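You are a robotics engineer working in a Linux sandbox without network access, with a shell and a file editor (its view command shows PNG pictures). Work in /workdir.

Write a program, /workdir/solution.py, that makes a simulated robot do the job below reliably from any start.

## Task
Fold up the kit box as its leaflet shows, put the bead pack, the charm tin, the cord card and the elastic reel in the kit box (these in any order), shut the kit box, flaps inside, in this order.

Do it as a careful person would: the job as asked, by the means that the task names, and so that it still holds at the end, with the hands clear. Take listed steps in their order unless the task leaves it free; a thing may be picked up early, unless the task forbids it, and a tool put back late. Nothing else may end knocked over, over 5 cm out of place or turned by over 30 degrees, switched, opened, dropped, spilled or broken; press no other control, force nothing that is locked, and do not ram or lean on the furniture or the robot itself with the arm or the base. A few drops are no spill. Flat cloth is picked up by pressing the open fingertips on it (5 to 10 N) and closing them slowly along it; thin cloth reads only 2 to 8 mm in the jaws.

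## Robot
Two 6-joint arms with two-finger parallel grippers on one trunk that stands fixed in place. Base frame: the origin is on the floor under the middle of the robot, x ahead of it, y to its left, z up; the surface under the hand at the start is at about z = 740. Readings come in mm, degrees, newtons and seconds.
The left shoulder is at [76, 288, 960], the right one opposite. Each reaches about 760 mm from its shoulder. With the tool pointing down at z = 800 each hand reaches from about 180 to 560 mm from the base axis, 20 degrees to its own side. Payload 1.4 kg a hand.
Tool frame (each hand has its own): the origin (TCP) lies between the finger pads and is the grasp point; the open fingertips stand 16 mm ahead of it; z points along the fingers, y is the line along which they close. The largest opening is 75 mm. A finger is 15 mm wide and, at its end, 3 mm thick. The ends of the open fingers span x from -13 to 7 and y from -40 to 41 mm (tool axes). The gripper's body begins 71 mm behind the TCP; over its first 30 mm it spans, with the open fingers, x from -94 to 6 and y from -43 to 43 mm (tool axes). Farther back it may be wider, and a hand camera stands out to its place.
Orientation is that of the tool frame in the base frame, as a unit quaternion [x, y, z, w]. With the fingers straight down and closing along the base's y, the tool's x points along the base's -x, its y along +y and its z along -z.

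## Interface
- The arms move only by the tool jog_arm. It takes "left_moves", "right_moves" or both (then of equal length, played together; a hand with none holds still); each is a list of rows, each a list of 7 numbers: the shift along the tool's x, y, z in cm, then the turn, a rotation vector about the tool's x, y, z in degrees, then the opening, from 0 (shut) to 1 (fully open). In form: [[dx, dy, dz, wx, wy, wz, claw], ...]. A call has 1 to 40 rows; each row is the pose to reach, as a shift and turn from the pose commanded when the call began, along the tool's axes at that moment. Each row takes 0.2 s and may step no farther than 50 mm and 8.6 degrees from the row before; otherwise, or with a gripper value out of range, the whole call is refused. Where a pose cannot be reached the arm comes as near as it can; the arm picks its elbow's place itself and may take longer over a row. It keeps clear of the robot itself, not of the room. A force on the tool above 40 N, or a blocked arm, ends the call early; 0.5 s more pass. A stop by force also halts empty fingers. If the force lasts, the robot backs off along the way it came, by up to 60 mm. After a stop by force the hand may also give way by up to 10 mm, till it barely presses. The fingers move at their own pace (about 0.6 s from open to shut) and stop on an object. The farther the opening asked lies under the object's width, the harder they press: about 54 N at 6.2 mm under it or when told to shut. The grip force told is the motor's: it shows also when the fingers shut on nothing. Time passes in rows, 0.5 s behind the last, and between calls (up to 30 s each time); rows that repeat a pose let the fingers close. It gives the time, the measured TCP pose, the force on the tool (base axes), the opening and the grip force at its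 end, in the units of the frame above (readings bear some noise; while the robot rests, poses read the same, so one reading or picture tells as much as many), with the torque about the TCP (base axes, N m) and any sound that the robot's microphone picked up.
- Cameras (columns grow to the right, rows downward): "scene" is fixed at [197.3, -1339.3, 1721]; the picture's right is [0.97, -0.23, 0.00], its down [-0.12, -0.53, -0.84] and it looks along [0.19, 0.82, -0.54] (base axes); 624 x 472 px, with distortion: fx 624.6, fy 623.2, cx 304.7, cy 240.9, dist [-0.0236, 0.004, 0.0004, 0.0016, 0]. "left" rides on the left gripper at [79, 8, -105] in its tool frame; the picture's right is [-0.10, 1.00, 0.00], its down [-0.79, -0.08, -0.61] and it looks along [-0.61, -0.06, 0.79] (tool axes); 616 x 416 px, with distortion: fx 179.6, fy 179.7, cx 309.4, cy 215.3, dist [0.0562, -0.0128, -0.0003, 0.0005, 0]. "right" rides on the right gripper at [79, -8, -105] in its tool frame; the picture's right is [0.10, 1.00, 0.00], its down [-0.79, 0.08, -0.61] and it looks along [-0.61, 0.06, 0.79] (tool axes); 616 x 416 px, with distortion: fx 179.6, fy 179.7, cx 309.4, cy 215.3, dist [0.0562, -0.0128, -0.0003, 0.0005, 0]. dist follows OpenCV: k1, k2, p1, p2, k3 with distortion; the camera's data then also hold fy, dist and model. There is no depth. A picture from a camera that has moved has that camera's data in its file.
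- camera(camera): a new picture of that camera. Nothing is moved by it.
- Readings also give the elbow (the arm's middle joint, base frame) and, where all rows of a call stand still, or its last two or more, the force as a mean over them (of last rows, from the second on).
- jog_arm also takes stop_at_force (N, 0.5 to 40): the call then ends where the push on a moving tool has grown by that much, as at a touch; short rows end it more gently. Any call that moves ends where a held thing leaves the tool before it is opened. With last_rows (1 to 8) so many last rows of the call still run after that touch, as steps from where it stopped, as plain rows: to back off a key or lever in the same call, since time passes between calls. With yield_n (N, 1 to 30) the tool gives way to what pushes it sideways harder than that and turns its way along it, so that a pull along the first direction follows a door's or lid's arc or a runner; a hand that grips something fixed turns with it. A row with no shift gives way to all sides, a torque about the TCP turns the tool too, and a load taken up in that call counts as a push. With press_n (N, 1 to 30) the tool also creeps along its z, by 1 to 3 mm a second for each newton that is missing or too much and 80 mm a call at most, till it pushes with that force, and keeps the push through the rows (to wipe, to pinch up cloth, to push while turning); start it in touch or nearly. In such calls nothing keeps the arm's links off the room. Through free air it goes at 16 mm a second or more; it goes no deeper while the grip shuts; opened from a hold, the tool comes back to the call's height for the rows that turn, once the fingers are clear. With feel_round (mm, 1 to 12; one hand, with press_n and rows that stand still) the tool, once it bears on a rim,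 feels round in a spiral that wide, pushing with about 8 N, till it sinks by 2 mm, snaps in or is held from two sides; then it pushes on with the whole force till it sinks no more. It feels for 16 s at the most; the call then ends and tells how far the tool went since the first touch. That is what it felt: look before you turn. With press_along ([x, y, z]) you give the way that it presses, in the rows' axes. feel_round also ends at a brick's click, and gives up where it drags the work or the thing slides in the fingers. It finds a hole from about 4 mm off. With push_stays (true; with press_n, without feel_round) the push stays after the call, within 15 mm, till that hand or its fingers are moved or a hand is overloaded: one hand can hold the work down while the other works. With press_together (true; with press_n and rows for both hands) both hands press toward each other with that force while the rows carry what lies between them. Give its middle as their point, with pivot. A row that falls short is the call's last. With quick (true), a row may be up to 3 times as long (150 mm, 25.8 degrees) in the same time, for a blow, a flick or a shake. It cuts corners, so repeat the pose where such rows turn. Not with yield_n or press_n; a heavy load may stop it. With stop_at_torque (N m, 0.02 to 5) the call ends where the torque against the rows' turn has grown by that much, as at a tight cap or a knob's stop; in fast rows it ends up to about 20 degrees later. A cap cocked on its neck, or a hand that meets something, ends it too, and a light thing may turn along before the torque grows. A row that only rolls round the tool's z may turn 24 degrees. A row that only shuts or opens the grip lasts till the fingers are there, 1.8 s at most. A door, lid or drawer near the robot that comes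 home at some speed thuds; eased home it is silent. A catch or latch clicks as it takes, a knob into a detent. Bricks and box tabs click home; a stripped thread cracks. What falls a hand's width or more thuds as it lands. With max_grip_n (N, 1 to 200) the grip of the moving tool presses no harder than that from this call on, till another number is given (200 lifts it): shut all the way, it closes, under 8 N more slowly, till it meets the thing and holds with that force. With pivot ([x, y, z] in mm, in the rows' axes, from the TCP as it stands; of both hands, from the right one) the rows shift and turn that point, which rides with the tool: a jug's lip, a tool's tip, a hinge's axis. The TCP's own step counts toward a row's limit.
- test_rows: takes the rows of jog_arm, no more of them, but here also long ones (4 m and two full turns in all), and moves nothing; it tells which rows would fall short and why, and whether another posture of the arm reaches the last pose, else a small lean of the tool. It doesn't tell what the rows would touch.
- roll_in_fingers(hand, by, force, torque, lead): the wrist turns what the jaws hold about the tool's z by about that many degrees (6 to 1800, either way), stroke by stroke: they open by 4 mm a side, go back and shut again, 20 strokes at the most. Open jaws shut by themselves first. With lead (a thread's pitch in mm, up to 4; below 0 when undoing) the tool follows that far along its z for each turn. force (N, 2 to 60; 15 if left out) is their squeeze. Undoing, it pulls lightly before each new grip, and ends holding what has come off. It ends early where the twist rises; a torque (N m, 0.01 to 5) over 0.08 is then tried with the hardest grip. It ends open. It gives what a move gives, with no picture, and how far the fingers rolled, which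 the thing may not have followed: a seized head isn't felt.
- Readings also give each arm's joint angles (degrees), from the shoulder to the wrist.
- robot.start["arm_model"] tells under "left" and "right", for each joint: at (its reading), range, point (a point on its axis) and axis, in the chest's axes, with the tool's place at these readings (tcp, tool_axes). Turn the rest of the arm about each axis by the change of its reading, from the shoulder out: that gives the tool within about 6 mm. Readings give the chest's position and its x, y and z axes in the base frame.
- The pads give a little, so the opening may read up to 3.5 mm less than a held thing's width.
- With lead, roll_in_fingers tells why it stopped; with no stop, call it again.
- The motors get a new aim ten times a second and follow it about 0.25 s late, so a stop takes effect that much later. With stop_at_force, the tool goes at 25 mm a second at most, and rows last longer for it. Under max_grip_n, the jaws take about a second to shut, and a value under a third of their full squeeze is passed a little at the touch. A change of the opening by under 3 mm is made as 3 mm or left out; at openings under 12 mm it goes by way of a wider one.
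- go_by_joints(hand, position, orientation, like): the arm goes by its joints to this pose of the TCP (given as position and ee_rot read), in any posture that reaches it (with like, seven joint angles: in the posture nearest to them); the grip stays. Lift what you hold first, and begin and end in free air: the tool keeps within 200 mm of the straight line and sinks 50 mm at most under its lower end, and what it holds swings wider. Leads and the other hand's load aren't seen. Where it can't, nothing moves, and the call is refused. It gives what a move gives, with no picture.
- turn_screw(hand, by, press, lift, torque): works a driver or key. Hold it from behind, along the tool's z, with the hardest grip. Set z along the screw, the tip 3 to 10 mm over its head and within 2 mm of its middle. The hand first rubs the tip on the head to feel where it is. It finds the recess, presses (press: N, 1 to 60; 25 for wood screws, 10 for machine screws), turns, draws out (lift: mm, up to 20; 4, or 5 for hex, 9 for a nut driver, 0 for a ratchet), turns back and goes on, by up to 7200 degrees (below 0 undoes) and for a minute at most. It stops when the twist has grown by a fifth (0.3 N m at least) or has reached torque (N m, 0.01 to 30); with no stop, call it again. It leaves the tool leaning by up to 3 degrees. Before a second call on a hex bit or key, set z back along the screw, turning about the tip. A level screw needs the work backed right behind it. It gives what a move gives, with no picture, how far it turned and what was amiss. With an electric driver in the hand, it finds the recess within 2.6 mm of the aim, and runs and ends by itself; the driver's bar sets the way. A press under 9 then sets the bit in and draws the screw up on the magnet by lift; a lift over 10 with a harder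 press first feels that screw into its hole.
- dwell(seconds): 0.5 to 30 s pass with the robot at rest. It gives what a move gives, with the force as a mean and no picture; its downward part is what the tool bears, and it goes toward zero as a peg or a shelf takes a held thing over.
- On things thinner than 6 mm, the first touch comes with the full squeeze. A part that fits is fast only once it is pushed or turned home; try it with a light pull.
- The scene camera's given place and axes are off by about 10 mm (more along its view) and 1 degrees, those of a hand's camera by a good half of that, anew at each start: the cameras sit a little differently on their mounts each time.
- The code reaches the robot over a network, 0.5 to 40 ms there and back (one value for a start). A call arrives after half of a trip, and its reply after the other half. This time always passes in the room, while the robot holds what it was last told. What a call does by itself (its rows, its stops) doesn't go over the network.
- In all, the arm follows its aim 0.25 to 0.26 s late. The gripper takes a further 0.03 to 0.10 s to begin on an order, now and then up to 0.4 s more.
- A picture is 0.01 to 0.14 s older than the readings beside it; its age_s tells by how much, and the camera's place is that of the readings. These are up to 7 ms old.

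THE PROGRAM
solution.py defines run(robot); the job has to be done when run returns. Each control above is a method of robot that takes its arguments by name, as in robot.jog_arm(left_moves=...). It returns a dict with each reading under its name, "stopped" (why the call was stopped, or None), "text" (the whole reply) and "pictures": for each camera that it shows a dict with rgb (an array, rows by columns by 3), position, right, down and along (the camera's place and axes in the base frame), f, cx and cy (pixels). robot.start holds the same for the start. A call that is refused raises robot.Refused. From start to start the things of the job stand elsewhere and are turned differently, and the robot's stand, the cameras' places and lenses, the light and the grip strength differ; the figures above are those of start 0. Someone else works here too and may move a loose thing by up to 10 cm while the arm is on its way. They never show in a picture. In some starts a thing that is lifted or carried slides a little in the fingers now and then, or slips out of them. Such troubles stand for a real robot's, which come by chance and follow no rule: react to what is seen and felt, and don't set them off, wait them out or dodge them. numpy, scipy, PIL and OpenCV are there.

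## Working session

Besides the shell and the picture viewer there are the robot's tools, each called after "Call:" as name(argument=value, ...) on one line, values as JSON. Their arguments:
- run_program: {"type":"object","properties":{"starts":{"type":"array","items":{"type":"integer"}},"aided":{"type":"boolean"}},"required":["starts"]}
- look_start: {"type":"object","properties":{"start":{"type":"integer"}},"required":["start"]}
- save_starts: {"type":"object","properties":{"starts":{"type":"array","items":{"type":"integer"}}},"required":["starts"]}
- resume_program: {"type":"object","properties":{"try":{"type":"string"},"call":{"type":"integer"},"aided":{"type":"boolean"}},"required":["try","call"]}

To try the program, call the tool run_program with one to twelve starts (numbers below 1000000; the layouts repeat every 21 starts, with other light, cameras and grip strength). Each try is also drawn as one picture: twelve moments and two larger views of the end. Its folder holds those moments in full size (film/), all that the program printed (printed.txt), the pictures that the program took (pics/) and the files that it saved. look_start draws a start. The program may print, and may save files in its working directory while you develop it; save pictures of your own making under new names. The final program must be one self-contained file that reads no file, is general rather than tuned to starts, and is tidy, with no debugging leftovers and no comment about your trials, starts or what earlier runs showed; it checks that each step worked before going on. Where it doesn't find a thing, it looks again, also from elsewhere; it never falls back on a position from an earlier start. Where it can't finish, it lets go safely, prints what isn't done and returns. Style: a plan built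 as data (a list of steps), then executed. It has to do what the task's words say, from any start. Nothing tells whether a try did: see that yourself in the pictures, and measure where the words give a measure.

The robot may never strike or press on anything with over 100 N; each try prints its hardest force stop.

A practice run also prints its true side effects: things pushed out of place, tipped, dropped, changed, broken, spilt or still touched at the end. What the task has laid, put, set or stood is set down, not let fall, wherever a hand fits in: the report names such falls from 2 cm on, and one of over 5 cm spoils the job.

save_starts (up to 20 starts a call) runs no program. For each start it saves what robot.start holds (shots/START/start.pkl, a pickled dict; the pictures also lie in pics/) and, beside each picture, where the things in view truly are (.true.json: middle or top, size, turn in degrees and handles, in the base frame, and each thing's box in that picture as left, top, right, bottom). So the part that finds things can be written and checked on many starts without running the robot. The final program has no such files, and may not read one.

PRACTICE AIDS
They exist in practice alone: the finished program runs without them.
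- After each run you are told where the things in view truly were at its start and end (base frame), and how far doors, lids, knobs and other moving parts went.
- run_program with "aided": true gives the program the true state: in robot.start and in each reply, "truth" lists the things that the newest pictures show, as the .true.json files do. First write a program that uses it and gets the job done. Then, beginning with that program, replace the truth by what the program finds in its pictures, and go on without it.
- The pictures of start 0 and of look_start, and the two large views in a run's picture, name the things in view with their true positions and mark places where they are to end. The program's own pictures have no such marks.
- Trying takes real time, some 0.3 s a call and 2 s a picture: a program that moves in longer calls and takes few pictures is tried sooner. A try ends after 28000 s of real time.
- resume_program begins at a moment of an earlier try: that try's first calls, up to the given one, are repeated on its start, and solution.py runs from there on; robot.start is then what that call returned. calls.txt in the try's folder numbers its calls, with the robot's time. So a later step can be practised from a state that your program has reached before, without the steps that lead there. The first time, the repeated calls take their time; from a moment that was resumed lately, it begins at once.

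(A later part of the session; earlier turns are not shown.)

```bash
cd /workdir && cat src/a_*.py src/b_*.py src/d_*.py
```

```text
"""Fold up the kit box, put the four goods into it and shut it.

Lengths are in mm, angles in degrees and forces in N.  The box frame has its
origin on the table under the middle of the box's floor, x toward its right
side, y toward its lid and z up.  The job is the list PLAN at the end.
"""
import itertools
from dataclasses import dataclass, field
from functools import partial

import cv2
import numpy as np
from scipy import ndimage, optimize, sparse
from scipy.spatial import cKDTree
from scipy.spatial.transform import Rotation

HANDS = ("left", "right")
OTHER = {"left": "right", "right": "left"}
SIGN = {"left": -1.0, "right": 1.0}
TABLE = 740.0
X, Y, Z = np.eye(3)


class Failed(Exception):
    """A step did not have its effect."""


# ---------------------------------------------------------------- geometry

def cos(angle):
    return np.cos(np.radians(angle))


def sin(angle):
    return np.sin(np.radians(angle))


def bearing(x, y):
    return np.degrees(np.arctan2(y, x))


def wrap(angle):
    return (angle + 180.0) % 360.0 - 180.0


def norm(v):
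    return np.linalg.norm(v, axis=-1)


def unit(v):
    v = np.asarray(v, float)
    return v / np.maximum(norm(v), 1e-9)[..., None]


def turn(axis, angle):
    """The rotation by an angle about a unit axis."""
    (x, y, z), angle = axis, np.asarray(angle)[..., None, None]
    skew = np.array([[0, -z, y], [z, 0, -x], [-y, x, 0]], float)
    return np.eye(3) + sin(angle) * skew + (1 - cos(angle)) * (skew @ skew)


def rotation_vector(R):
    return np.degrees(Rotation.from_matrix(R).as_rotvec())


def pose(R=np.eye(3), p=(0, 0, 0)):
    T = np.eye(4)
    T[:3, :3], T[:3, 3] = R, p
    return T


def shift(x=0.0, y=0.0, z=0.0):
    return pose(p=(x, y, z))


def inverse(T):
    return pose(T[:3, :3].T, -T[:3, :3].T @ T[:3, 3])


def apply(T, points):
    return np.asarray(points, float) @ T[:3, :3].T + T[:3, 3]


def about(point, axis, angle):
    """The turn about an axis through a point."""
    R = turn(axis, angle)
    return pose(R, point - R @ point)


def blend(A, B, share):
    step = rotation_vector(A[:3, :3].T @ B[:3, :3])
    return pose(A[:3, :3] @ turn(unit(step), share * norm(step)),
                A[:3, 3] + share * (B[:3, 3] - A[:3, 3]))


def steps_between(A, B, mm, degrees):
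    """How many steps of at most that size lead from one pose to another."""
    D = inverse(A) @ B
    return max(1, int(np.ceil(max(norm(D[:3, 3]) / mm, norm(rotation_vector(D[:3, :3])) / degrees))))


def on_table(places):
    """The frames at places (x, y, yaw) on the table."""
    places = np.asarray(places, float)
    T = np.zeros(places.shape[:-1] + (4, 4))
    T[..., 0, 0] = T[..., 1, 1] = cos(places[..., 2])
    T[..., 1, 0] = sin(places[..., 2])
    T[..., 0, 1] = -T[..., 1, 0]
    T[..., :2, 3] = places[..., :2]
    T[..., 2, 2:] = 1.0, TABLE
    T[..., 3, 3] = 1.0
    return T


def grid(*ranges):
    return np.stack(np.meshgrid(*ranges, indexing="ij"), -1).reshape(-1, len(ranges)).astype(float)


# ---------------------------------------------------------------- the arms

SHOULDER = {"left": np.array([60.0, 300.0, 960.0]), "right": np.array([60.0, -300.0, 960.0])}
SHOULDER_LINK, UPPER_ARM, FOREARM, FOREARM_BEND, WRIST_LINK = 20.0, 264.0, 252.2, 13.76, 74.0
WRIST_TO_TCP = np.array([44.0, 0.0, 166.3])
LIMITS = np.array([[-148, 173], [-88, 118], [2, 175], [-88, 88], [2, 178], [-118, 118]], float)
APEX = np.array([6.5, 0.0, 15.5])       # the point of the shut fingers, in the tool frame
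OPENING = 75.0


def arm_chain(hand, q):
    """The tool's axes and origin, and a point on each joint's axis with that axis."""
    s, q = SIGN[hand], np.moveaxis(q, -1, 0)
    swing = turn(Z, s * q[0])
    shoulder = SHOULDER[hand] + SHOULDER_LINK * swing[..., 0]
    elbow = shoulder + UPPER_ARM * (swing @ turn(Y, q[1]))[..., 2]
    knuckle = elbow + FOREARM * (swing @ turn(Y, q[1] + q[2] - FOREARM_BEND))[..., 2]
    pitched = swing @ turn(Y, q[1] + q[2] + q[3])
    wrist = knuckle + WRIST_LINK * pitched[..., 2]
    R = pitched @ turn(X, s * (q[4] - 90)) @ turn(Z, s * q[5])
    points = np.stack([shoulder - SHOULDER_LINK * swing[..., 0], shoulder, elbow, knuckle, wrist, wrist], -2)
    axes = np.stack([s * swing[..., 2], *[swing[..., 1]] * 3, s * pitched[..., 0], s * R[..., 2]], -2)
    return R, wrist + R @ WRIST_TO_TCP, points, axes


def tool_at(hand, q):
    return pose(*arm_chain(hand, q)[:2])


def joints_for(hand, T):
    """The joint angles for tool poses; out of reach, the elbow's comes out overstretched."""
    s, R = SIGN[hand], T[..., :3, :3]
    w = T[..., :3, 3] - R @ WRIST_TO_TCP - SHOULDER[hand]
    heading = bearing(w[..., 0], w[..., 1])
    c, n = cos(heading)[..., None], sin(heading)[..., None]
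    ahead, aside = c * R[..., 0, :] + n * R[..., 1, :], c * R[..., 1, :] - n * R[..., 0, :]
    yaw = -np.degrees(np.arcsin(np.clip(aside[..., 2], -1, 1)))
    pitch = bearing(R[..., 2, 2], ahead[..., 2]) % 360
    roll = bearing(aside[..., 1], aside[..., 0])
    out = np.hypot(w[..., 0], w[..., 1]) - SHOULDER_LINK - WRIST_LINK * sin(pitch)
    up = w[..., 2] - WRIST_LINK * cos(pitch)
    span = np.hypot(out, up)
    cosine = (span ** 2 - UPPER_ARM ** 2 - FOREARM ** 2) / (2 * UPPER_ARM * FOREARM)
    bend = np.degrees(np.arccos(np.clip(cosine, -1, 1)))
    lift = bearing(up, out) - bearing(UPPER_ARM + FOREARM * cos(bend), FOREARM * sin(bend))
    elbow = bend + FOREARM_BEND - np.maximum(span - UPPER_ARM - FOREARM, 0)
    return np.stack([s * heading, lift, elbow, pitch - lift - elbow, 90 + s * yaw, s * roll], -1)


def joint_slack(q):
    """How far the joints stay from their limits and the elbow from being straight."""
    slack = np.minimum(q - LIMITS[:, 0], LIMITS[:, 1] - q).min(-1)
    return np.minimum(slack, 0.6 * (q[..., 2] - FOREARM_BEND - 18))


def hand_balls(hand):
    """Spheres (x, y, z, radius) in the tool frame that cover a gripper and its camera."""
    body = [(x, y, -86, 22) for x in (-76, -44, -12) for y in (-25, 25)]
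    neck = [(-44, 0, z, 33) for z in (-120, -145)] + [(-44, 0, -166, 40)]
    camera = [(80, -8 * SIGN[hand], -116, 24), (45, 0, -125, 10), (15, 0, -125, 10)]
    fingers = [(-20, 0, -50, 22), (-50, 0, -58, 20), (-8, 0, -18, 14)]
    return np.array(body + neck + camera + fingers, float)


BALLS = {hand: hand_balls(hand) for hand in HANDS}


def hands_apart(left, right):
    """The gap between the two hands at these tool poses."""
    a, b = apply(left, BALLS["left"][:, :3]), apply(right, BALLS["right"][:, :3])
    return (norm(a[:, None] - b) - BALLS["left"][:, 3, None] - BALLS["right"][:, 3]).min()


def attitude(toward, lean, pitch=0.0, side=1):
    """A downward tool whose jaws close along the bearing `toward` and which leans that way.

    The camera sits to the left of that bearing (side 1) or to its right (-1),
    and the hand also pitches toward the camera.
    """
    upright = np.column_stack([side * Y, side * X, -Z])
    return turn(Z, toward) @ turn(Y, lean) @ upright @ turn(Y, -pitch)


def facing(camera, pitch=0.0):
    """A downward tool with its camera toward a bearing."""
    return attitude(camera - 90, 0.0, pitch)


def reach(point, R, across=0.0):
    """The tool pose that brings the fingers' point, or one beside it along the jaws, to a point."""
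    return pose(R, np.asarray(point, float) - R @ (APEX + across * Y))


def tip_of(T):
    return apply(T, APEX)


# ---------------------------------------------------------------- the box's card

HALF_CARD = 1.5


@dataclass
class Panel:
    """A convex piece of the flat blank; it folds up about a crease through `hinge`."""
    parent: str
    hinge: tuple
    outward: tuple
    corners: np.ndarray

    def __post_init__(self):
        self.hinge = np.array([*self.hinge, HALF_CARD], float)
        self.outward = np.array([*self.outward, 0], float)
        self.axis = np.cross(self.outward, Z)
        self.corners = np.array(self.corners, float)
        self.width = ((self.corners - self.hinge[:2]) @ self.outward[:2]).max()
        edges = np.roll(self.corners, -1, 0) - self.corners
        self.normals = unit(edges[:, ::-1] * (1, -1))
        self.bounds = (self.normals * self.corners).sum(1)

    def covers(self, points):
        return (points[..., :2] @ self.normals.T <= self.bounds).all(-1)


def make_panels():
    def both(half):
        return half + [(-x, y) for x, y in half[::-1]]

    panels = {
        "floor": Panel(None, (0, 0), (0, 1), both([(96.5, -64), (96.5, 64)])),
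        "front wall": Panel("floor", (0, -64), (0, -1), both([(96.5, -107), (96.5, -64)])),
        "wall top": Panel("front wall", (0, -107), (0, -1), both([(93.5, -114), (93.5, -107)])),
        "inner wall": Panel("wall top", (0, -114), (0, -1), both([(90.9, -154.8), (93.5, -114)])),
        "back wall": Panel("floor", (0, 64), (0, 1), both([(96, 64), (96, 107)])),
        "lid": Panel("back wall", (0, 107), (0, 1), both([(92, 107), (92, 225)])),
        "flap": Panel("lid", (0, 225), (0, 1), both([(86.9, 225), (74.5, 260)])),
    }
    side = [(96.5, -61), (139.6, -61), (139.6, 61), (96.5, 61)]
    front_ear = [(99, -116.3), (127.8, -116.3), (137.8, -96.2), (137.8, -61), (99, -61)]
    back_ear = [(99, 61), (137.4, 61), (137.4, 93.7), (127, 113.8), (99, 113.8)]
    wing = [(92, 114), (99.2, 116.6), (113.4, 129.9), (126.1, 152.9), (126.1, 206.2), (92, 218.7)]
    for hand, s in SIGN.items():
        for name, parent, (x, y), outward, corners in (
                ("side", "floor", (96.5, 0), (s, 0), side),
                ("front ear", f"{hand} side", (118, -61), (0, -1), front_ear),
                ("back ear", f"{hand} side", (118, 61), (0, 1), back_ear),
                ("wing", "lid", (92, 180), (s, 0), wing)):
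            mirrored = (np.array(corners) * (s, 1))[::int(s)]
            panels[f"{hand} {name}"] = Panel(parent, (s * x, y), outward, mirrored)
    return panels


PANELS = make_panels()
NAMES = list(PANELS)
CREASES = NAMES[1:]


def lineage(name):
    """A panel and those that it hangs on."""
    return [name] + lineage(PANELS[name].parent) if name else []


MOVED_BY = np.array([[crease in lineage(name) for crease in CREASES] for name in NAMES])


def hung_on(creases):
    """Which panels move with any of these creases."""
    return MOVED_BY[:, [CREASES.index(name) for name in creases]].any(1)


def fold(angles):
    """Each panel's place in the box frame, as a motion from where it lies in the flat blank."""
    places = {"floor": np.eye(4)}
    for name in CREASES:
        panel = PANELS[name]
        places[name] = places[panel.parent] @ about(panel.hinge, panel.axis, angles.get(name, 0.0))
    return places


def rim_samples(spacing=4.0):
    """Points round the panels: their panel, place, outward normal and whether the card is cut there."""
    owners, points, normals = [], [], []
    for index, panel in enumerate(PANELS.values()):
        for a, b, normal in zip(panel.corners, np.roll(panel.corners, -1, 0), panel.normals):
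            for along in np.arange(3.0, norm(b - a) - 2.5, spacing):
                point = a + along * unit(b - a)
                if not (point[1] < -150 and 32 < abs(point[0]) < 74):       # the tabs
                    owners.append(index)
                    points.append([*point, HALF_CARD])
                    normals.append([*normal, 0.0])
    owners, points, normals = np.array(owners), np.array(points), np.array(normals)
    creased = np.any([panel.covers(points + 0.5 * normals) for panel in PANELS.values()], axis=0)
    return owners, points + HALF_CARD * normals * creased[:, None], normals, ~creased


def face_samples(spacing=12.0):
    """Points within the panels, with their panel."""
    points = grid(np.arange(-132, 133, spacing), np.arange(-150, 256, spacing), [HALF_CARD])
    owners = np.full(len(points), -1)
    for index, panel in enumerate(PANELS.values()):
        owners[(points[:, :2] @ panel.normals.T <= panel.bounds - 3).all(1)] = index
    return owners[owners >= 0], points[owners >= 0]


RIM_OWNER, RIM_POINT, RIM_NORMAL, RIM_CUT = rim_samples()
FACE_OWNER, FACE_POINT = face_samples()


def carried(places, owners, points):
    """Points of the flat blank, moved with their panels."""
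    return np.einsum("nij,nj->ni", places[owners, :3, :3], points) + places[owners, :3, 3]


def first_card(places, eye, rays):
    """How many times its length each ray from the eye goes till it meets the card."""
    nearest = np.full(len(rays), np.inf)
    for panel, place in zip(PANELS.values(), places):
        start, way = apply(inverse(place), eye), rays @ place[:3, :3]
        face = HALF_CARD + np.sign(start[2] - HALF_CARD) * HALF_CARD
        far = (face - start[2]) / np.where(abs(way[:, 2]) < 1e-9, 1e-9, way[:, 2])
        hit = (far > 0) & (far < nearest) & panel.covers(start + far[:, None] * way)
        nearest[hit] = far[hit]
    return nearest


# ---------------------------------------------------------------- moving the soft arms

FRICTION = np.array([0.22, 0.8, 0.55, 0.45, 0.5, 0.35])     # how far each joint trails its command
STIFFNESS = np.array([80.0, 80.0, 80.0, 10.0, 10.0, 10.0])  # N m per radian
FLEX = np.array([0.14, 0.11, 0.11, 0.02, 0.03, 0.03])       # the links give so much more, unseen by the readings
MOST_LEAD = (105.0, 13.3)                                   # mm, degrees; farther off its command, an arm is blocked
JAW_STEP = 3.5                                              # the least by which the opening can be changed
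USABLE = np.maximum(LIMITS + (1, -1), [[-180]] * 2 + [[FOREARM_BEND + 18]] + [[-180]] * 3).T
PARK = np.array([0.0, 8.0, 101.0, 62.0, 90.0, 0.0])         # joint angles out of the other arm's way


def give(hand, q, push):
    """How far the motors give under the push of the tip, and how far that moves the tip and turns the tool."""
    R, origin, centres, axes = arm_chain(hand, q)
    levers = np.cross(axes, (origin + R @ APEX)[..., None, :] - centres)
    radians = (levers @ push[..., None])[..., 0] / 1000 / STIFFNESS
    moved, turned = ((radians[..., None] * rates).sum(-2) for rates in (levers, axes))
    return np.degrees(radians), moved, np.degrees(turned)


def strain(hand, q, push):
    """A push as a share of the most that the arm can exert."""
    return np.maximum(*(norm(lead) / most for lead, most in zip(give(hand, q, push)[1:], MOST_LEAD)))


@dataclass
class Arm:
    sent: np.ndarray        # the pose that the robot was last told
    target: np.ndarray      # the joint readings that are wanted
    gap: float
    sliding: np.ndarray = field(default_factory=lambda: np.zeros(6))    # which way each joint last went
    push: np.ndarray = field(default_factory=lambda: np.zeros(3))       # the force that the tip exerts
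    lead: np.ndarray = field(default_factory=lambda: np.zeros(6))       # how far the motors give under it


class Arms:
    """Moves both tools to true poses, given in a working frame, and lets their tips push."""

    def __init__(self, robot, tracker):
        self.robot, self.tracker, self.reply = robot, tracker, robot.start
        self.frame, self.heard = np.eye(4), ""
        poses = {hand: read_tool(self.reply, hand) for hand in HANDS}
        self.arm = {hand: Arm(T, joints_for(hand, T), OPENING) for hand, T in poses.items()}

    def joints(self, hand):
        """The joint readings, less what the links give under the load."""
        arm, read = self.arm[hand], joints_for(hand, read_tool(self.reply, hand))
        return read - FLEX * (arm.target + (1 + FLEX) * arm.lead - read)

    def gap(self, hand):
        return self.reply[f"{hand}_finger_gap"]

    def laden(self, hand):
        """Whether the fingers are told to shut and something thicker than card keeps them open."""
        return self.arm[hand].gap == 0 and self.gap(hand) > 20

    def pose(self, hand):
        return inverse(self.frame) @ self.tracker.tool(hand, self.joints(hand))

    def aim(self, hand):
        return inverse(self.frame) @ self.tracker.tool(hand, self.arm[hand].target)

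    def tip(self, hand):
        return tip_of(self.pose(hand))

    def push(self, hand):
        return self.frame[:3, :3].T @ self.arm[hand].push

    def compliance(self, hand):
        """How far the tip moves per newton along each axis."""
        axes = self.frame[:3, :3]
        return give(hand, self.arm[hand].target, axes.T)[1] @ axes

    def joints_near(self, hand, poses):
        """The joint readings for poses in the base frame; where a joint is at its end, the attitude gives way."""
        def miss(q, T):
            got = self.tracker.tool(hand, q)
            return np.r_[tip_of(got) - tip_of(T), 0.4 * rotation_vector(T[:3, :3].T @ got[:3, :3])]

        exact = self.tracker.joints(hand, np.array(poses))
        route = np.clip(exact, *USABLE)
        for k in np.flatnonzero((route != exact).any(1)):
            fit = optimize.least_squares(miss, route[k], bounds=USABLE, args=(poses[k],), ftol=1e-3)
            if norm(fit.fun[:3]) > 6:
                raise Failed(f"the {hand} hand cannot reach")
            route[k] = fit.x
        return route

    def go(self, paths, push=None, gap=None, mm=30.0, degrees=6.0, hold=0, **options):
        """Take hands through poses together; hands that are not named keep their pose and push."""
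        paths = {h: list(path) if isinstance(path, list) else [path] for h, path in paths.items()}
        count = max(map(len, paths.values()))
        paths = {h: [self.aim(h)] + path + path[-1:] * (count - len(path)) for h, path in paths.items()}
        rows = {h: [] for h in paths}
        for k in range(count):
            n = max(steps_between(path[k], path[k + 1], mm, degrees) for path in paths.values())
            for h, path in paths.items():
                rows[h] += [self.frame @ blend(path[k], path[k + 1], (i + 1) / n) for i in range(n)]
        self.run({h: self.joints_near(h, poses) for h, poses in rows.items()}, push, gap, hold, **options)

    def run(self, routes, push=None, gap=None, hold=0, gradually=False, **options):
        """Follow rows of joint angles, leading each joint by its friction and by the load it is to bear."""
        commands = {}
        for hand, route in routes.items():
            arm, commands[hand] = self.arm[hand], []
            wanted = self.frame[:3, :3] @ (push or {}).get(hand, np.zeros(3))
            before, arm.gap = arm.gap, float(np.clip((gap or {}).get(hand, arm.gap), 0, OPENING))
            for i, q in enumerate(list(route) + [route[-1]] * hold):
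                arm.push = wanted if i or len(route) + hold == 1 else (arm.push + wanted) / 2
                arm.push = arm.push / max(strain(hand, q, arm.push), 1.0)
                lead = give(hand, q, arm.push)[0]
                arm.sliding = np.clip(arm.sliding + 4 * (q - arm.target) + (lead - arm.lead), -1, 1)
                arm.target, arm.lead = q, lead
                command = q + arm.sliding * FRICTION + (1 + FLEX) * lead
                command[2] = max(command[2], FOREARM_BEND + 4)
                to_go = gradually * max(1 - (i + 1) / len(route), 0) * (before - arm.gap)
                commands[hand].append((tool_at(hand, np.clip(command, *(LIMITS + (0.5, -0.5)).T)),
                                       arm.gap + JAW_STEP * int(to_go / JAW_STEP)))
        self.send([dict(zip(commands, row)) for row in zip(*commands.values())], options)

    def send(self, todo, options):
        """Jog through commanded poses and openings, in calls and steps of the size that the robot takes."""
        def jog(hand, T, gap):
            D = inverse(self.arm[hand].sent) @ T
            return [*map(float, D[:3, 3] / 10), *map(float, rotation_vector(D[:3, :3])), gap / OPENING]

        while todo:
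            rows, last = [], {h: self.arm[h].sent for h in todo[0]}
            for row in todo:
                n = max(steps_between(last[h], T, 48, 8.4) for h, (T, _) in row.items())
                rows += [{h: (blend(last[h], T, (i + 1) / n), gap) for h, (T, gap) in row.items()} for i in range(n)]
                last = {h: T for h, (T, _) in row.items()}
            batch, todo = rows[:40], rows[40:]
            moves = {f"{hand}_moves": [jog(hand, *row[hand]) for row in batch] for hand in last}
            try:
                self.reply = self.robot.jog_arm(**moves, **options)
            except self.robot.Refused as refusal:
                self.halt(refusal)
            text, stopped = self.reply["text"], self.reply["stopped"]
            self.heard += "".join(line for line in text.splitlines() if line.startswith("heard"))
            if stopped and "left the tool" in stopped:
                done = int(stopped.split("row ")[1].split()[0])
                resting = {h: (arm.sent, arm.gap) for h, arm in self.arm.items()}
                todo = [{**resting, **row} for row in batch[min(done, len(batch) - 1):] + todo]
                self.get_in_step()
            elif stopped or "out of reach" in text:
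                self.halt(stopped or "a pose was out of reach")
            else:
                for hand, (T, _) in batch[-1].items():
                    self.arm[hand].sent = T

    def halt(self, reason):
        self.get_in_step()
        self.arm = {hand: Arm(arm.sent, joints_for(hand, arm.sent), arm.gap if self.laden(hand) else self.gap(hand))
                    for hand, arm in self.arm.items()}
        raise Failed(reason)

    def get_in_step(self):
        """After a stop the robot's command is known only roughly; a move by the joints sets it anew."""
        for hand in HANDS:
            self.arm[hand].sent = read_tool(self.reply, hand)
            try:
                self.reply = self.robot.go_by_joints(
                    hand=hand, position=list(self.reply[f"{hand}_position"]),
                    orientation=list(self.reply[f"{hand}_ee_rot"]), like=list(self.reply[f"{hand}_joint angles"]))
            except self.robot.Refused as refusal:
                print(f"the {hand} arm is out of step: {refusal}")

    def rise(self, *hands, height=110.0, gap=None):
        """Lift hands straight up from where they are till their tips are that high over the table."""
        paths = {}
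        for hand in hands:
            T = self.pose(hand)
            lift = TABLE + height - apply(self.frame, tip_of(T))[2]
            if lift > 1:
                self.arm[hand].target = self.joints(hand)
                paths[hand] = shift(z=lift) @ T
        if paths:
            self.go(paths, gap=gap)

    def swing(self, stops):
        """Poses through stops in joint angles, along which no tip sinks under its way's ends."""
        rows = {h: [] for h in stops}
        for k in range(len(next(iter(stops.values()))) - 1):
            n = max(int((abs(q[k + 1] - q[k]) / [5, 5, 6, 7, 7, 8]).max()) + 1 for q in stops.values())
            for hand, q in stops.items():
                low = min(tip_of(self.tracker.tool(hand, end))[2] for end in q[k:k + 2])
                for share in np.arange(1, n + 1) / n:
                    T = self.tracker.tool(hand, q[k] + share * (q[k + 1] - q[k]))
                    rows[hand].append(shift(z=max(0.0, low - tip_of(T)[2])) @ T)
        return rows

    def travel(self, goals, gap=None):
        """Swing raised hands to far poses (None parks one), round each other if need be."""
        ends, ways = {h: self.joints_near(h, [self.frame @ T])[0] for h, T in goals.items() if T is not None}, []
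        for hand in goals.keys() - ends.keys():
            intrusion = SIGN[hand] * (self.frame @ goals[OTHER[hand]])[1, 3]
            ends[hand] = np.r_[np.interp(intrusion, [0, 220], [0, -35]), PARK[1:]]
        for detour in ((), *[(h,) for h in goals], tuple(goals)):
            stops = {}
            for hand, end in ends.items():
                now = self.arm[hand].target
                aside = [np.r_[PARK[:5], q[5]] for q in (now, end)] if hand in detour else [now] * 2 * bool(detour)
                stops[hand] = [now, *aside, end]
            rows = self.swing(stops)
            poses = [rows.get(h) or itertools.repeat(self.frame @ self.aim(h)) for h in HANDS]
            ways.append((min(hands_apart(*pair) for pair in zip(*poses)), rows))
            if ways[-1][0] > 25:
                break
        rows = max(ways, key=lambda way: way[0])[1]
        self.run({h: self.joints_near(h, poses) for h, poses in rows.items()}, gap=gap, hold=1)

    def wait(self, seconds):
        self.reply = self.robot.dwell(seconds=seconds)

    def picture(self, hand):
        lens = self.robot.camera(camera=hand)["pictures"][hand]
        flex = joints_for(hand, read_tool(self.reply, hand)) - self.joints(hand)
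        return Picture(hand, lens, joints_for(hand, read_camera(lens) @ inverse(self.tracker.mounts[hand])) - flex,
                       self.gap(hand))
```

```bash
cd /workdir && cat src/f_*.py src/g_*.py
```

```text
# ---------------------------------------------------------------- choosing how and where to work

ENOUGH, AMPLE = 4.0, 11.0       # margins, in degrees of a joint or mm of room
BULK = np.array([84, 50, 56, 56, 70, 62, 24], "f4")     # the robot keeps so much room round the points of `links`
TRUNK = 185.0                   # the robot's body ends behind this x


@dataclass(eq=False)
class Part:
    """One way for a hand to do its part of a step: a function that gives its poses, and the telling ones."""
    hand: str
    stroke: object
    poses: np.ndarray
    cost: float = 0.0
    gap: float = 0.0
    push: object = None     # the force that it has to exert


def parts(hand, stroke, keys, *options, gap=0.0, push=None):
    """A part for each choice of the stroke's leading arguments; values that are listed later cost more."""
    found = []
    for choice in itertools.product(*map(enumerate, options)):
        ranks, values = zip(*choice)
        bound = partial(stroke, *values)
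        found.append(Part(hand, bound, np.array([bound(*key) for key in keys]), 0.4 * sum(ranks), gap, push))
    return found


def card_points(angles, without=()):
    """Points on the card in the box frame, but for some panels."""
    owners, points = np.r_[RIM_OWNER, FACE_OWNER], np.vstack([RIM_POINT, FACE_POINT])
    keep = ~np.isin(owners, [NAMES.index(name) for name in without])
    return carried(np.array(list(fold(angles).values())), owners[keep], points[keep])


def clear_of(points, options, room=3.0):
    """Those parts in which the hand stays off the table and off those points that stand up from it."""
    def gap_to(part, T):
        local, balls = apply(inverse(T), points[points[:, 2] > 8]), BALLS[part.hand][:-3]
        x, y, back = local[:, 0], abs(local[:, 1]), APEX[2] - local[:, 2]
        fingers = np.max([x - 7, 0.73 * (-x - 0.93 * back), y - part.gap / 2 - 3 - 0.23 * back, -back, back - 87], 0)
        body = norm(local[:, None] - balls[:, :3]) - balls[:, 3]
        return np.r_[fingers, body.ravel(), apply(T, balls[:, :3])[:, 2] - balls[:, 3]].min()

    return [part for part in options if min(gap_to(part, T) for T in part.poses) > room]


def pairs(firsts, seconds, room=12.0):
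    """Those pairs of parts in which the two hands stay apart."""
    def apart(a, b):
        left, right = (a, b) if a.hand == "left" else (b, a)
        return min(hands_apart(*poses) for poses in zip(*np.broadcast_arrays(left.poses, right.poses)))

    return [(a, b) for a in firsts for b in seconds if apart(a, b) > room]


class Planner:
    """Rates teams of parts at places of the box, and finds the way to a better place."""
    STEP = np.array([15.0, 15.0, 7.5])

    def __init__(self, tracker, table):
        self.tracker, self.table = tracker, table

    def margin(self, part, frames, but=None):
        """How far a part stays from the arm's limits and from knocking into things, at each frame."""
        T = frames[:, None] @ part.poses
        q = self.tracker.joints(part.hand, T)
        margin = joint_slack(q).min(1)
        near = margin > -5
        balls = np.vstack([BALLS[part.hand], [[*(APEX + side * part.gap / 2 * Y), 5] for side in (-1, 1)]])
        centres = balls[:, :3] @ T[near, :, :3, :3].swapaxes(-1, -2) + T[near, :, None, :3, 3]
        room = np.minimum(self.table.room(centres, but), centres[..., 0] - TRUNK) - balls[:, 3]
        support = np.where(centres[..., 2] < TABLE + 4, self.table.from_edge(centres) - 10, AMPLE)
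        margin[near] = np.minimum(margin[near], np.minimum(room, support).min((1, 2)))
        if part.push is not None:
            load = strain(part.hand, q[near], (frames[near, :3, :3] @ part.push)[:, None]).max(1)
            margin[near] = np.minimum(margin[near], 30 * (1.25 - load))
        return np.minimum(margin, AMPLE) - part.cost

    def links(self, part, frames):
        """The elbow, points along the forearm, the wrist, the gripper and its camera, at each frame and pose.

        They are taken where the arm is and where it is told to be in order to push.
        """
        q = self.tracker.joints(part.hand, frames[:, None] @ part.poses)
        lead = 0 if part.push is None else give(part.hand, q, (frames[:, :3, :3] @ part.push)[:, None])[0]
        R, origin, centres, _ = arm_chain(part.hand, np.stack([q, q + lead], 1))
        forearm = np.linspace((1, 0), (0, 1), 4) @ centres[..., 2:4, :]
        hand = origin[..., None, :] + np.array([(-44, 0, -100), (80, 0, -116)]) @ R.swapaxes(-1, -2)
        return np.concatenate([forearm, centres[..., 4:5, :], hand], -2).astype("f4")

    def rate(self, teams, places):
        """The margin of each team at each place."""
        frames = on_table(np.reshape(places, (-1, 3)))
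        margins = {part: self.margin(part, frames) for part in {part for team in teams for part in team}}
        links = {part: self.links(part, frames) for part in margins if len(teams[0]) > 1}
        rated = np.array([np.min([margins[part] for part in team], 0) for team in teams], "f4")
        for team, row in zip(teams, rated):
            row -= 0.05 * sum(part.cost for part in team)
            if links:
                a, b = (links[part][row > -3] for part in team)
                apart = norm(a[..., None, :] - b[..., None, :, :]) - BULK[:, None] - BULK
                apart[..., -2:, -2:] = np.inf
                row[row > -3] = np.minimum(row[row > -3], apart.min((1, 2, 3, 4), initial=np.inf) / 3)
        return rated

    def choose(self, teams):
        """The best team where the box is now, and its margin."""
        margins = self.rate(teams, self.tracker.place)[:, 0]
        return teams[margins.argmax()], margins.max()

    def freedom(self, places):
        """How far the box stays from things, and its floor from tipping over the table's edge."""
        frames = on_table(places)
        outline = card_points(self.tracker.angles)[:len(RIM_POINT):5]
        world = np.vstack([outline, grid((-96, 96), (-64, 64), [0])]) @ frames[:, :3, :3].swapaxes(1, 2)
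        world += frames[:, None, :3, 3]
        return np.minimum(self.table.room(world).min(1) * 0.8, self.table.from_edge(world[:, -4:]).min(1) + 15)

    def route(self, grips, coming):
        """Places along which to slide the box, by any of these grips, to where the coming steps' teams can work."""
        here = self.tracker.place
        first, last = (np.round((np.array(end) - here) / self.STEP) for end in ((320, -90, -150), (620, 430, 75)))
        ranges = [np.arange(min(a, 0), max(b, 0) + 1) for a, b in zip(first, last)]
        cells = grid(*ranges)
        places, start = here + cells * self.STEP, np.flatnonzero(~cells.any(1))[0]
        freedom = self.freedom(places)
        nodes = np.flatnonzero(freedom > min(freedom[start], 6) - 3)
        nodes = nodes[(self.rate(grips, places[nodes]).max(0) > 1) | (nodes == start)]
        places, freedom, start = places[nodes], freedom[nodes], np.searchsorted(nodes, start)
        a, b = cKDTree(cells[nodes]).query_pairs(1.8, output_type="ndarray").T
        toll = 1 + np.square(np.maximum(24 - freedom, 0) / 4)
        lengths = norm((places[a] - places[b]) * (1, 1, 3)) * (toll[a] + toll[b]) / 2
        costs, before = sparse.csgraph.dijkstra(sparse.coo_matrix((lengths, (a, b)), (len(nodes),) * 2),
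                                                False, start, True)
        goals = np.flatnonzero(np.isfinite(costs) & (freedom > min(10, freedom[np.isfinite(costs)].max() - 1)))
        margin = self.rate(next(coming), places[goals]).max(0)
        keep = margin >= min(ENOUGH + 3, margin.max() - 1)
        goals, margin = goals[keep], margin[keep]
        for teams in coming:
            joint = np.minimum(margin, self.rate(teams, places[goals]).max(0))
            if joint.max() < ENOUGH + 2:
                break
            goals, margin = goals[joint >= ENOUGH + 2], joint[joint >= ENOUGH + 2]
        path = [goals[np.argmax(50 * margin + 4 * np.minimum(freedom[goals], 30) - costs[goals])]]
        while path[-1] != start:
            path.append(before[path[-1]])
        path = places[path[::-1]]
        path[1:-1] = (path[:-2] + 2 * path[1:-1] + path[2:]) / 4
        return path

    def leg(self, grips, path):
        """The grip that gets farthest along a path, and that much of the path."""
        margins = np.minimum.accumulate(self.rate(grips, path), 1)
        count = max((margins > min(0.5, margins[:, 1].max() - 0.5)).sum(1).max(), 2)
        return grips[margins[:, count - 1].argmax()], path[:count]


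# ---------------------------------------------------------------- the hands' poses, in the box frame

OUTWARD = {"left": 180.0, "right": 0.0}     # the bearing of each hand's own side of the box


def pressing(point, toward, lean, pitch, side, height=0.0):
    """Shut fingers over a point of the flat card."""
    return reach([*point, HALF_CARD + height], attitude(toward, lean, pitch, side))


def holders(hand, points, toward):
    ways = (toward, toward + 40, toward - 40)
    return parts(hand, pressing, [()], points, ways, (32, 18), (10, 32), (1, -1), push=-8.5 * Z)


def radial(name, angle):
    return cos(angle) * PANELS[name].outward + sin(angle) * Z


def astride(name, along, pitch, side, inside, roll, gap):
    """Jaws across a crease: one finger stands on the card that far inside it, and the hand rolls about that finger."""
    panel = PANELS[name]
    foot = panel.hinge + along * panel.axis - inside * panel.outward + HALF_CARD * Z
    return reach(foot, attitude(bearing(*panel.outward[:2]), -roll, pitch, side), -side * gap / 2)


def at_back_ear(hand, roll, pitch, angle, radius=39.0):
    """Shut fingers behind a back ear.

    At first they are low and lean away from its top edge: pushed high up, the side would lean in and jam the ear.
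    """
    s, height = SIGN[hand], np.interp(angle, [25, 90], [13, 30])
    camera = 270 - s * np.interp(angle, [0, 150], [roll, 0])
    lean = np.interp(angle, [50, 140], [27 - 0.14 * roll + 0.6 * pitch, 15])
    point = np.array([s * (96.5 + 0.1 * height - radius * sin(angle)), 61 + radius * cos(angle), height])
    R = turn(Y, s * lean) @ facing(camera, pitch)
    return reach(point + APEX[0] * R[:, 0], R)


def on_front_ear(hand, begin, pitch, angle):
    """Fingers astride a front ear, with the camera toward its crease from the angle `begin` on."""
    s = SIGN[hand]
    point = (s * (100 - 36 * sin(angle)), -61 - 36 * cos(angle), 27)
    return reach(point, facing(90 - s * max(angle, begin), pitch))


def on_side(hand, camera, along, pitch, out=0.0):
    """Fingers astride a side that stands."""
    return reach((SIGN[hand] * (96.5 + out), along, 19), facing(camera, pitch))


def front_contact(along, stage):
    """Where and which way to push the inner wall: up to stage 90 the front rises, then it rolls in."""
    wall, top = min(stage, 90), np.interp(stage, [90, 115, 195, 270], [90, 104, 180, 171])
    ahead = partial(radial, "front wall")
    way, radius = ahead(stage + 90), np.interp(stage, [10, 70, 100], [24, 30, 33])
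    point = (along, -64, HALF_CARD) + 43 * ahead(wall) + 7 * ahead(min(stage, top)) + radius * ahead(stage)
    return point - np.interp(wall, [10, 55], [15, 3]) * way, way


def front_force(stage):
    return np.interp(stage, [100, 120, 190, 215], [2.5, 5, 5, 8])


def front_lean(stage):
    return np.interp(stage, [50, 90, 135, 180, 225], [50, 35, 30, 15, 0])


def front_gap(stage):
    """The opening that keeps the outer finger behind the front wall while the inner one rolls."""
    return np.interp(stage, [40, 85, 150, 180, 210, 250], [0, 44, 50, 43, 39, 22]) * (stage > 52)


def at_front(side, along, pitch, stage):
    R = turn(Y, side * pitch * np.clip((stage - 50) / 80, 0, 1)) @ attitude(270, front_lean(stage), 0, side)
    return reach(front_contact(along, stage)[0] + 2.5 * R[:, 0], R, -side * (front_gap(stage) / 2 + HALF_CARD))


def on_flap(pitch, side, slope, flap=52.0, out=0.0):
    """Fingers astride the flap while the lid is lifted to a slope, which bends mostly the back wall's crease."""
    lid, flap = np.interp(slope, [0, 22, 100], [0, 10, 15]), flap - np.interp(slope, [50, 85], [0, 12])
    place = fold({"back wall": slope - lid, "lid": lid, "flap": flap})["flap"]
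    return reach(apply(place, (0, 241 + out, HALF_CARD)), attitude(90, 90 - slope - flap, pitch, side))


def on_lid(pitch, side, wall, lid, radius, lean, off=0.0):
    """Shut fingers on the lid's outer face, or off it, while the back wall and the lid stand at these angles."""
    point = apply(fold({"back wall": wall, "lid": lid})["lid"], (0, 107 + radius, -off))
    return reach(point, attitude(90, lean, pitch, side))


def before_box(pitch, side, y, z, lean):
    """Shut fingers that lean away from the box's front."""
    return reach((0, y, z), attitude(270, lean, pitch, side))


def grasp(camera, pitch, point=(0, 0), foot=0.0):
    """Fingers round a good that stands at a point."""
    offset = 9 * sin(pitch - 21) * np.array([cos(camera), sin(camera)])
    return reach([*(point - offset), foot + 3.5], facing(camera, pitch))


def side_grips():
    """Ways to slide the box by its left side."""
    return [(part,) for part in parts("left", on_side, [()], ["left"], (270, 90), (10, -15), (10, -15, 30))]


def flat_grips():
    """Ways to slide the flat blank under two fingertips, pressed on its ears or wings."""
    spots = [np.array([s * x, y]) for s in (-1, 1) for x, y in ((118, -86), (118, 86), (108, 178))]
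    teams = []
    for toward in range(0, 360, 45):
        lefts, rights = ([parts(hand, pressing, [()], [spot], [way], [12], [24], [side])[0] for spot in spots]
                         for hand, way, side in (("left", toward, 1), ("right", toward + 180, -1)))
        teams += [(lefts[i], rights[j]) for i, j in itertools.permutations(range(len(spots)), 2)
                  if (spots[i] - spots[j]) @ (cos(toward), sin(toward)) > 130]
    return teams
```

```bash
cd /workdir && cat src/h_*.py
```

```text
# ---------------------------------------------------------------- what the steps share

SURVEY = [      # for each hand: where its tip is, and its attitude
    {"left": ((380, 230, 900), (90, 10, 0, 1)), "right": ((360, -170, 900), (-90, 10, 0, -1))},
    {"left": ((470, 190, 850), (90, 35, 15, 1)), "right": ((440, -40, 860), (-90, 35, 15, -1))},
    {"left": ((400, 200, 860), (170, 15, 10, -1)), "right": ((430, -120, 850), (-170, 15, 10, 1))},
    {"left": ((430, 170, 860), (50, 10, 20, 1)), "right": ((400, -130, 880), (-50, 25, 15, -1))},
]


class Job:
    """The robot, what it knows of the scene, and the skills that several steps use."""

    def __init__(self, robot):
        self.tracker = Tracker(robot.start)
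        self.arms = Arms(robot, self.tracker)
        self.table = self.planner = None

    # -- looking

    def survey(self):
        """Look round from several poses: find the box, the arms' errors, the mat and the goods."""
        arms, tracker = self.arms, self.tracker
        pictures = [arms.picture(hand) for hand in HANDS]
        for views in SURVEY:
            pictures += self.view(views)
        for picture in pictures:
            tracker.use_fingertips(picture)
        tracker.expect_place((450, 100, 0))
        if not self.search(pictures, 192, 180):
            raise Failed("the blank is not to be seen")
        self.table = Table(tracker, pictures)
        self.planner = Planner(tracker, self.table)
        for name in GOODS:
            self.spot(name, pictures)

    def view(self, views):
        """Pictures from poses in the base frame; fingers that are empty open."""
        self.arms.rise(*HANDS, height=self.headroom())
        lift = shift(z=max(0.0, self.headroom() - 110))
        self.arms.travel({hand: inverse(self.arms.frame) @ lift @ reach(point, attitude(*way))
                          for hand, (point, way) in views.items()},
                         gap={hand: OPENING for hand in views if not self.arms.laden(hand)})
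        return [self.arms.picture(hand) for hand in views]

    def take_in(self, pictures, place, mm, unknown=(), roughly=False):
        """Fit the box, believed near a place, to pictures; unless most of them fit, nothing is kept."""
        tracker, fits = self.tracker, []
        before = tracker.x.copy(), tracker.P.copy()
        tracker.expect_place(place, mm, mm / 2)
        for picture in pictures:
            tracker.move_on(picture)
            begin = next(tracker.candidates([picture], 48, 16)) if roughly else None
            fits.append(tracker.update(picture, unknown, begin))
        if np.mean(fits) < (0.7 if len(fits) > 2 else 0.5):
            tracker.x, tracker.P = before
            return False
        self.arms.frame = on_table(tracker.place)
        return True

    def search(self, pictures, mm, degrees, unknown=()):
        places = self.tracker.candidates(pictures[:2], mm, degrees)
        return any(self.take_in(pictures, place, 30, unknown, roughly=True) for place in places)

    def look(self, *hands, mm=4.0, unknown=(), settles=lambda pictures: True):
        """Find the box from where the hands are.  If that does not settle it, look from elsewhere and come back."""
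        arms, found = self.arms, False
        poses = {hand: arms.frame @ arms.aim(hand) for hand in HANDS}
        gaps = {hand: arm.gap for hand, arm in arms.arm.items()}
        for views in [None, *SURVEY]:
            pictures = self.view(views) if views else [arms.picture(hand) for hand in hands]
            if self.take_in(pictures, self.tracker.place, mm, unknown) or self.search(pictures, 128, 48, unknown):
                found = True
                if settles(pictures):
                    break
        if not found:
            raise Failed("the box is not to be seen")
        if views:
            poses = {hand: inverse(arms.frame) @ T for hand, T in poses.items()}
            arms.travel({hand: self.clear_above(T) for hand, T in poses.items()}, gap=gaps)

    def look_again(self, *hands):
        """Make sure that the box has stayed under the hands."""
        place = self.tracker.place
        self.look(*hands)
        if norm((self.tracker.place - place) * (1, 1, 3)) > 30:
            raise Failed("the box is not where it was")

    def measure(self, ranges, mm=4.0):
        """Look how some creases stand, given the angles to try for each, till one choice clearly fits best."""
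        trials = grid(*ranges.values())
        scores = np.zeros(len(trials))

        def settles(pictures):
            scores[:] += sum(self.tracker.agreement(picture, ranges, trials) for picture in pictures)
            best = trials[scores.argmax()]
            self.tracker.expect_angles(dict(zip(ranges, best)), 3.0)
            return (scores[abs(trials - best).max(1) > 11] < scores.max() - 1.5).all()

        self.look(*HANDS, mm=mm, unknown=ranges, settles=settles)
        return self.tracker.angles

    def review(self, ranges):
        """Raise the hands and see how things stand."""
        self.arms.rise(*HANDS, height=self.headroom())
        return self.measure(ranges) if ranges else self.look(*HANDS)

    def spot(self, name, pictures, near=None, higher=0.0):
        """Look for a good in pictures, near a place or all over the mat, and note where it is."""
        table = self.table
        low, high = (table.low, table.high) if near is None else (near[:2] - 60, near[:2] + 60)
        foot = BOARD.height if near is None else table.foot(near)
        place = find_good(self.tracker, pictures, GOODS[name], low, high, foot + higher)
        if place is not None:
            table.goods[name] = place
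        return place is not None

    # -- moving

    def headroom(self):
        return max(card_points(self.tracker.angles)[:, 2].max() + 55, 95.0)

    def clear_above(self, T):
        """A pose, raised till it clears the box."""
        return shift(z=max(self.headroom() - tip_of(T)[2], 0.0)) @ T

    def approach(self, goals, gap=None):
        """Bring hands over poses, with shut fingers unless told, and look at the box from there."""
        self.arms.rise(*HANDS, height=self.headroom())
        self.arms.travel({hand: self.clear_above(goals[hand]) if hand in goals else None for hand in HANDS},
                         gap={**dict.fromkeys(goals, 0.0), **(gap or {})})
        self.look_again(*goals)

    def hold(self, holder, force):
        """Press the card onto the table."""
        self.arms.go({holder.hand: holder.stroke(10.0)})
        self.arms.go({holder.hand: holder.stroke()}, {holder.hand: -1.5 * Z}, mm=5)
        for share in (0.6, 1.0):
            self.arms.go({holder.hand: holder.stroke()}, {holder.hand: -share * force * Z}, hold=1)

    def grip(self, hand, T, name):
        """Shut the fingers on a panel."""
        self.arms.go({hand: T}, gap={hand: 0.0}, hold=4, max_grip_n=200)
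        if not 0.6 < self.arms.gap(hand) < 6:
            raise Failed(f"the {name} is not between the fingers")

    def braced(self, hand, path, push, **options):
        """Take a hand through poses with a push, while the other one, which holds the box, bears half of it."""
        arms, other = self.arms, OTHER[hand]
        counter = np.r_[-0.5 * push[:2], arms.push(other)[2]]
        arms.go({hand: path, other: arms.aim(other)}, push={hand: push, other: counter}, **options)

    def follow(self, hand, stroke, contact, force, begin, end, gap=None, between=None, step=13.0):
        """Push along a stroke, the harder the more the hand lags; gives how far it got.

        For each stage of the stroke, `contact` tells the point that is pushed and which way, and `force` how hard.
        """
        arms, at, stalls, extra, aside = self.arms, begin, 0, 0.0, 0.0
        for _ in range(30):
            aim = min(at + step, end)
            point, way = contact(aim)
            way = unit(way + contact(at)[1])
            across = unit(np.cross(way, np.cross(contact(at + 30)[1], contact(at - 30)[1])))
            self.braced(hand, stroke(aim), (force(aim) + extra) * way + aside * across,
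                        gap=gap and {hand: gap(aim)}, mm=6, gradually=True)
            if between:
                between()
            got = apply(arms.pose(hand) @ inverse(stroke(aim)), point)
            stages = np.arange(at - 20, aim + 25)
            reached = stages[np.argmin([norm(contact(stage)[0] - got) for stage in stages])]
            stalls = stalls + 1 if reached < at + step / 4 and extra >= 6 else 0
            soft = arms.compliance(hand)
            extra = np.clip(extra + 1.1 * (point - got) @ way / (way @ soft @ way) + 0.2, -2, 6)
            aside = np.clip(aside + 0.45 * (contact(reached)[0] - got) @ across / (across @ soft @ across), -3, 3)
            at = reached
            if at > end - 4 or stalls > 1:
                break
        return at

    def steer(self, goals, times=1):
        """Move to poses against whatever resists, by adding to the pushes what is missing."""
        arms = self.arms
        pushes = {hand: arms.push(hand) for hand in goals}
        for _ in range(times):
            for hand, T in goals.items():
                lag = tip_of(arms.aim(hand)) - arms.tip(hand)
                pushes[hand] = np.clip(pushes[hand] + lag * (0.3, 0.9, 0.9) / np.diag(arms.compliance(hand)), -14, 14)
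            arms.go(goals, push=pushes, mm=5, hold=1)

    def ease(self, *hands):
        """Take the load off hands where they are."""
        self.arms.go({hand: self.arms.pose(hand) for hand in hands})

    def let_go(self):
        """Open the fingers that may hold something, and raise both hands clear."""
        arms = self.arms
        wider = {hand: np.interp(arms.gap(hand), [0.5, 1, 6, 10], [0, 16, 22, 40]) + arms.gap(hand) for hand in HANDS}
        arms.go({hand: arms.pose(hand) for hand in HANDS}, gap=wider, hold=3, max_grip_n=200)
        arms.rise(*HANDS, height=self.headroom())
        arms.get_in_step()

    # -- sliding the box to where a step can be done

    def pinch(self, grip):
        """Take a side between the fingers, which sets it upright."""
        arms, hand, side = self.arms, grip.hand, f"{grip.stroke.args[0]} side"
        out = np.clip(25 * cos(self.tracker.angles[side]), 0, 15)
        arms.go({hand: [shift(z=35) @ grip.stroke(out), grip.stroke(out)]}, mm=20)
        self.grip(hand, grip.stroke(), side)
        self.tracker.expect_angles({side: 88})

    def carry(self, grip, path):
        arms, hand = self.arms, grip.hand
        self.approach({hand: grip.stroke()}, gap={hand: 48})
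        self.pinch(grip)
        arms.go({hand: list(inverse(arms.frame) @ on_table(path[1:]) @ shift(z=2) @ grip.stroke())}, mm=18, degrees=5)
        arms.frame = on_table(path[-1])
        arms.go({hand: grip.stroke()})
        arms.go({hand: grip.stroke()}, gap={hand: 24}, hold=2)

    def drag(self, team, path, force=7.0):
        arms = self.arms
        self.approach({part.hand: part.stroke() for part in team})
        arms.go({part.hand: part.stroke(10.0) for part in team})
        arms.go({part.hand: part.stroke() for part in team}, push=dict.fromkeys(HANDS, -force * Z), mm=5)
        frames = inverse(arms.frame) @ on_table(path)
        for k in range(0, len(path) - 1, 2):
            paths = {part.hand: list(frames[k:k + 3] @ part.stroke()) for part in team}
            ways = {hand: tip_of(poses[-1]) - tip_of(poses[0]) for hand, poses in paths.items()}
            pushes = {hand: force * (0.55 * way / max(norm(way), 12) - Z) for hand, way in ways.items()}
            arms.go({hand: poses[1:] for hand, poses in paths.items()}, push=pushes, mm=10, degrees=4)
        arms.go({hand: arms.pose(hand) for hand in HANDS}, push=dict.fromkeys(HANDS, -2 * Z))

    def make_ready(self, steps):
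        """Choose the team for the first of these steps, after sliding the box to a better place if need be."""
        planner, tracker = self.planner, self.tracker
        for _ in range(7):
            team, margin = planner.choose(steps[0].teams(self))
            if margin >= ENOUGH:
                return team
            standing = tracker.angles["left side"] > 55
            grips = side_grips() if standing else flat_grips()
            path = planner.route(grips, (step.teams(self) for step in steps))
            if len(path) < 2:
                break
            grip, path = planner.leg(grips, path)
            if standing:
                self.carry(*grip, path)
            else:
                self.drag(grip, path)
            tracker.expect_place(path[-1])
            self.arms.rise(*HANDS, height=self.headroom())
            self.look(*(part.hand for part in grip), mm=15)
        team, margin = planner.choose(steps[0].teams(self))
        if margin < -2:
            raise Failed("there is no place at which the hands can do it")
        return team
```

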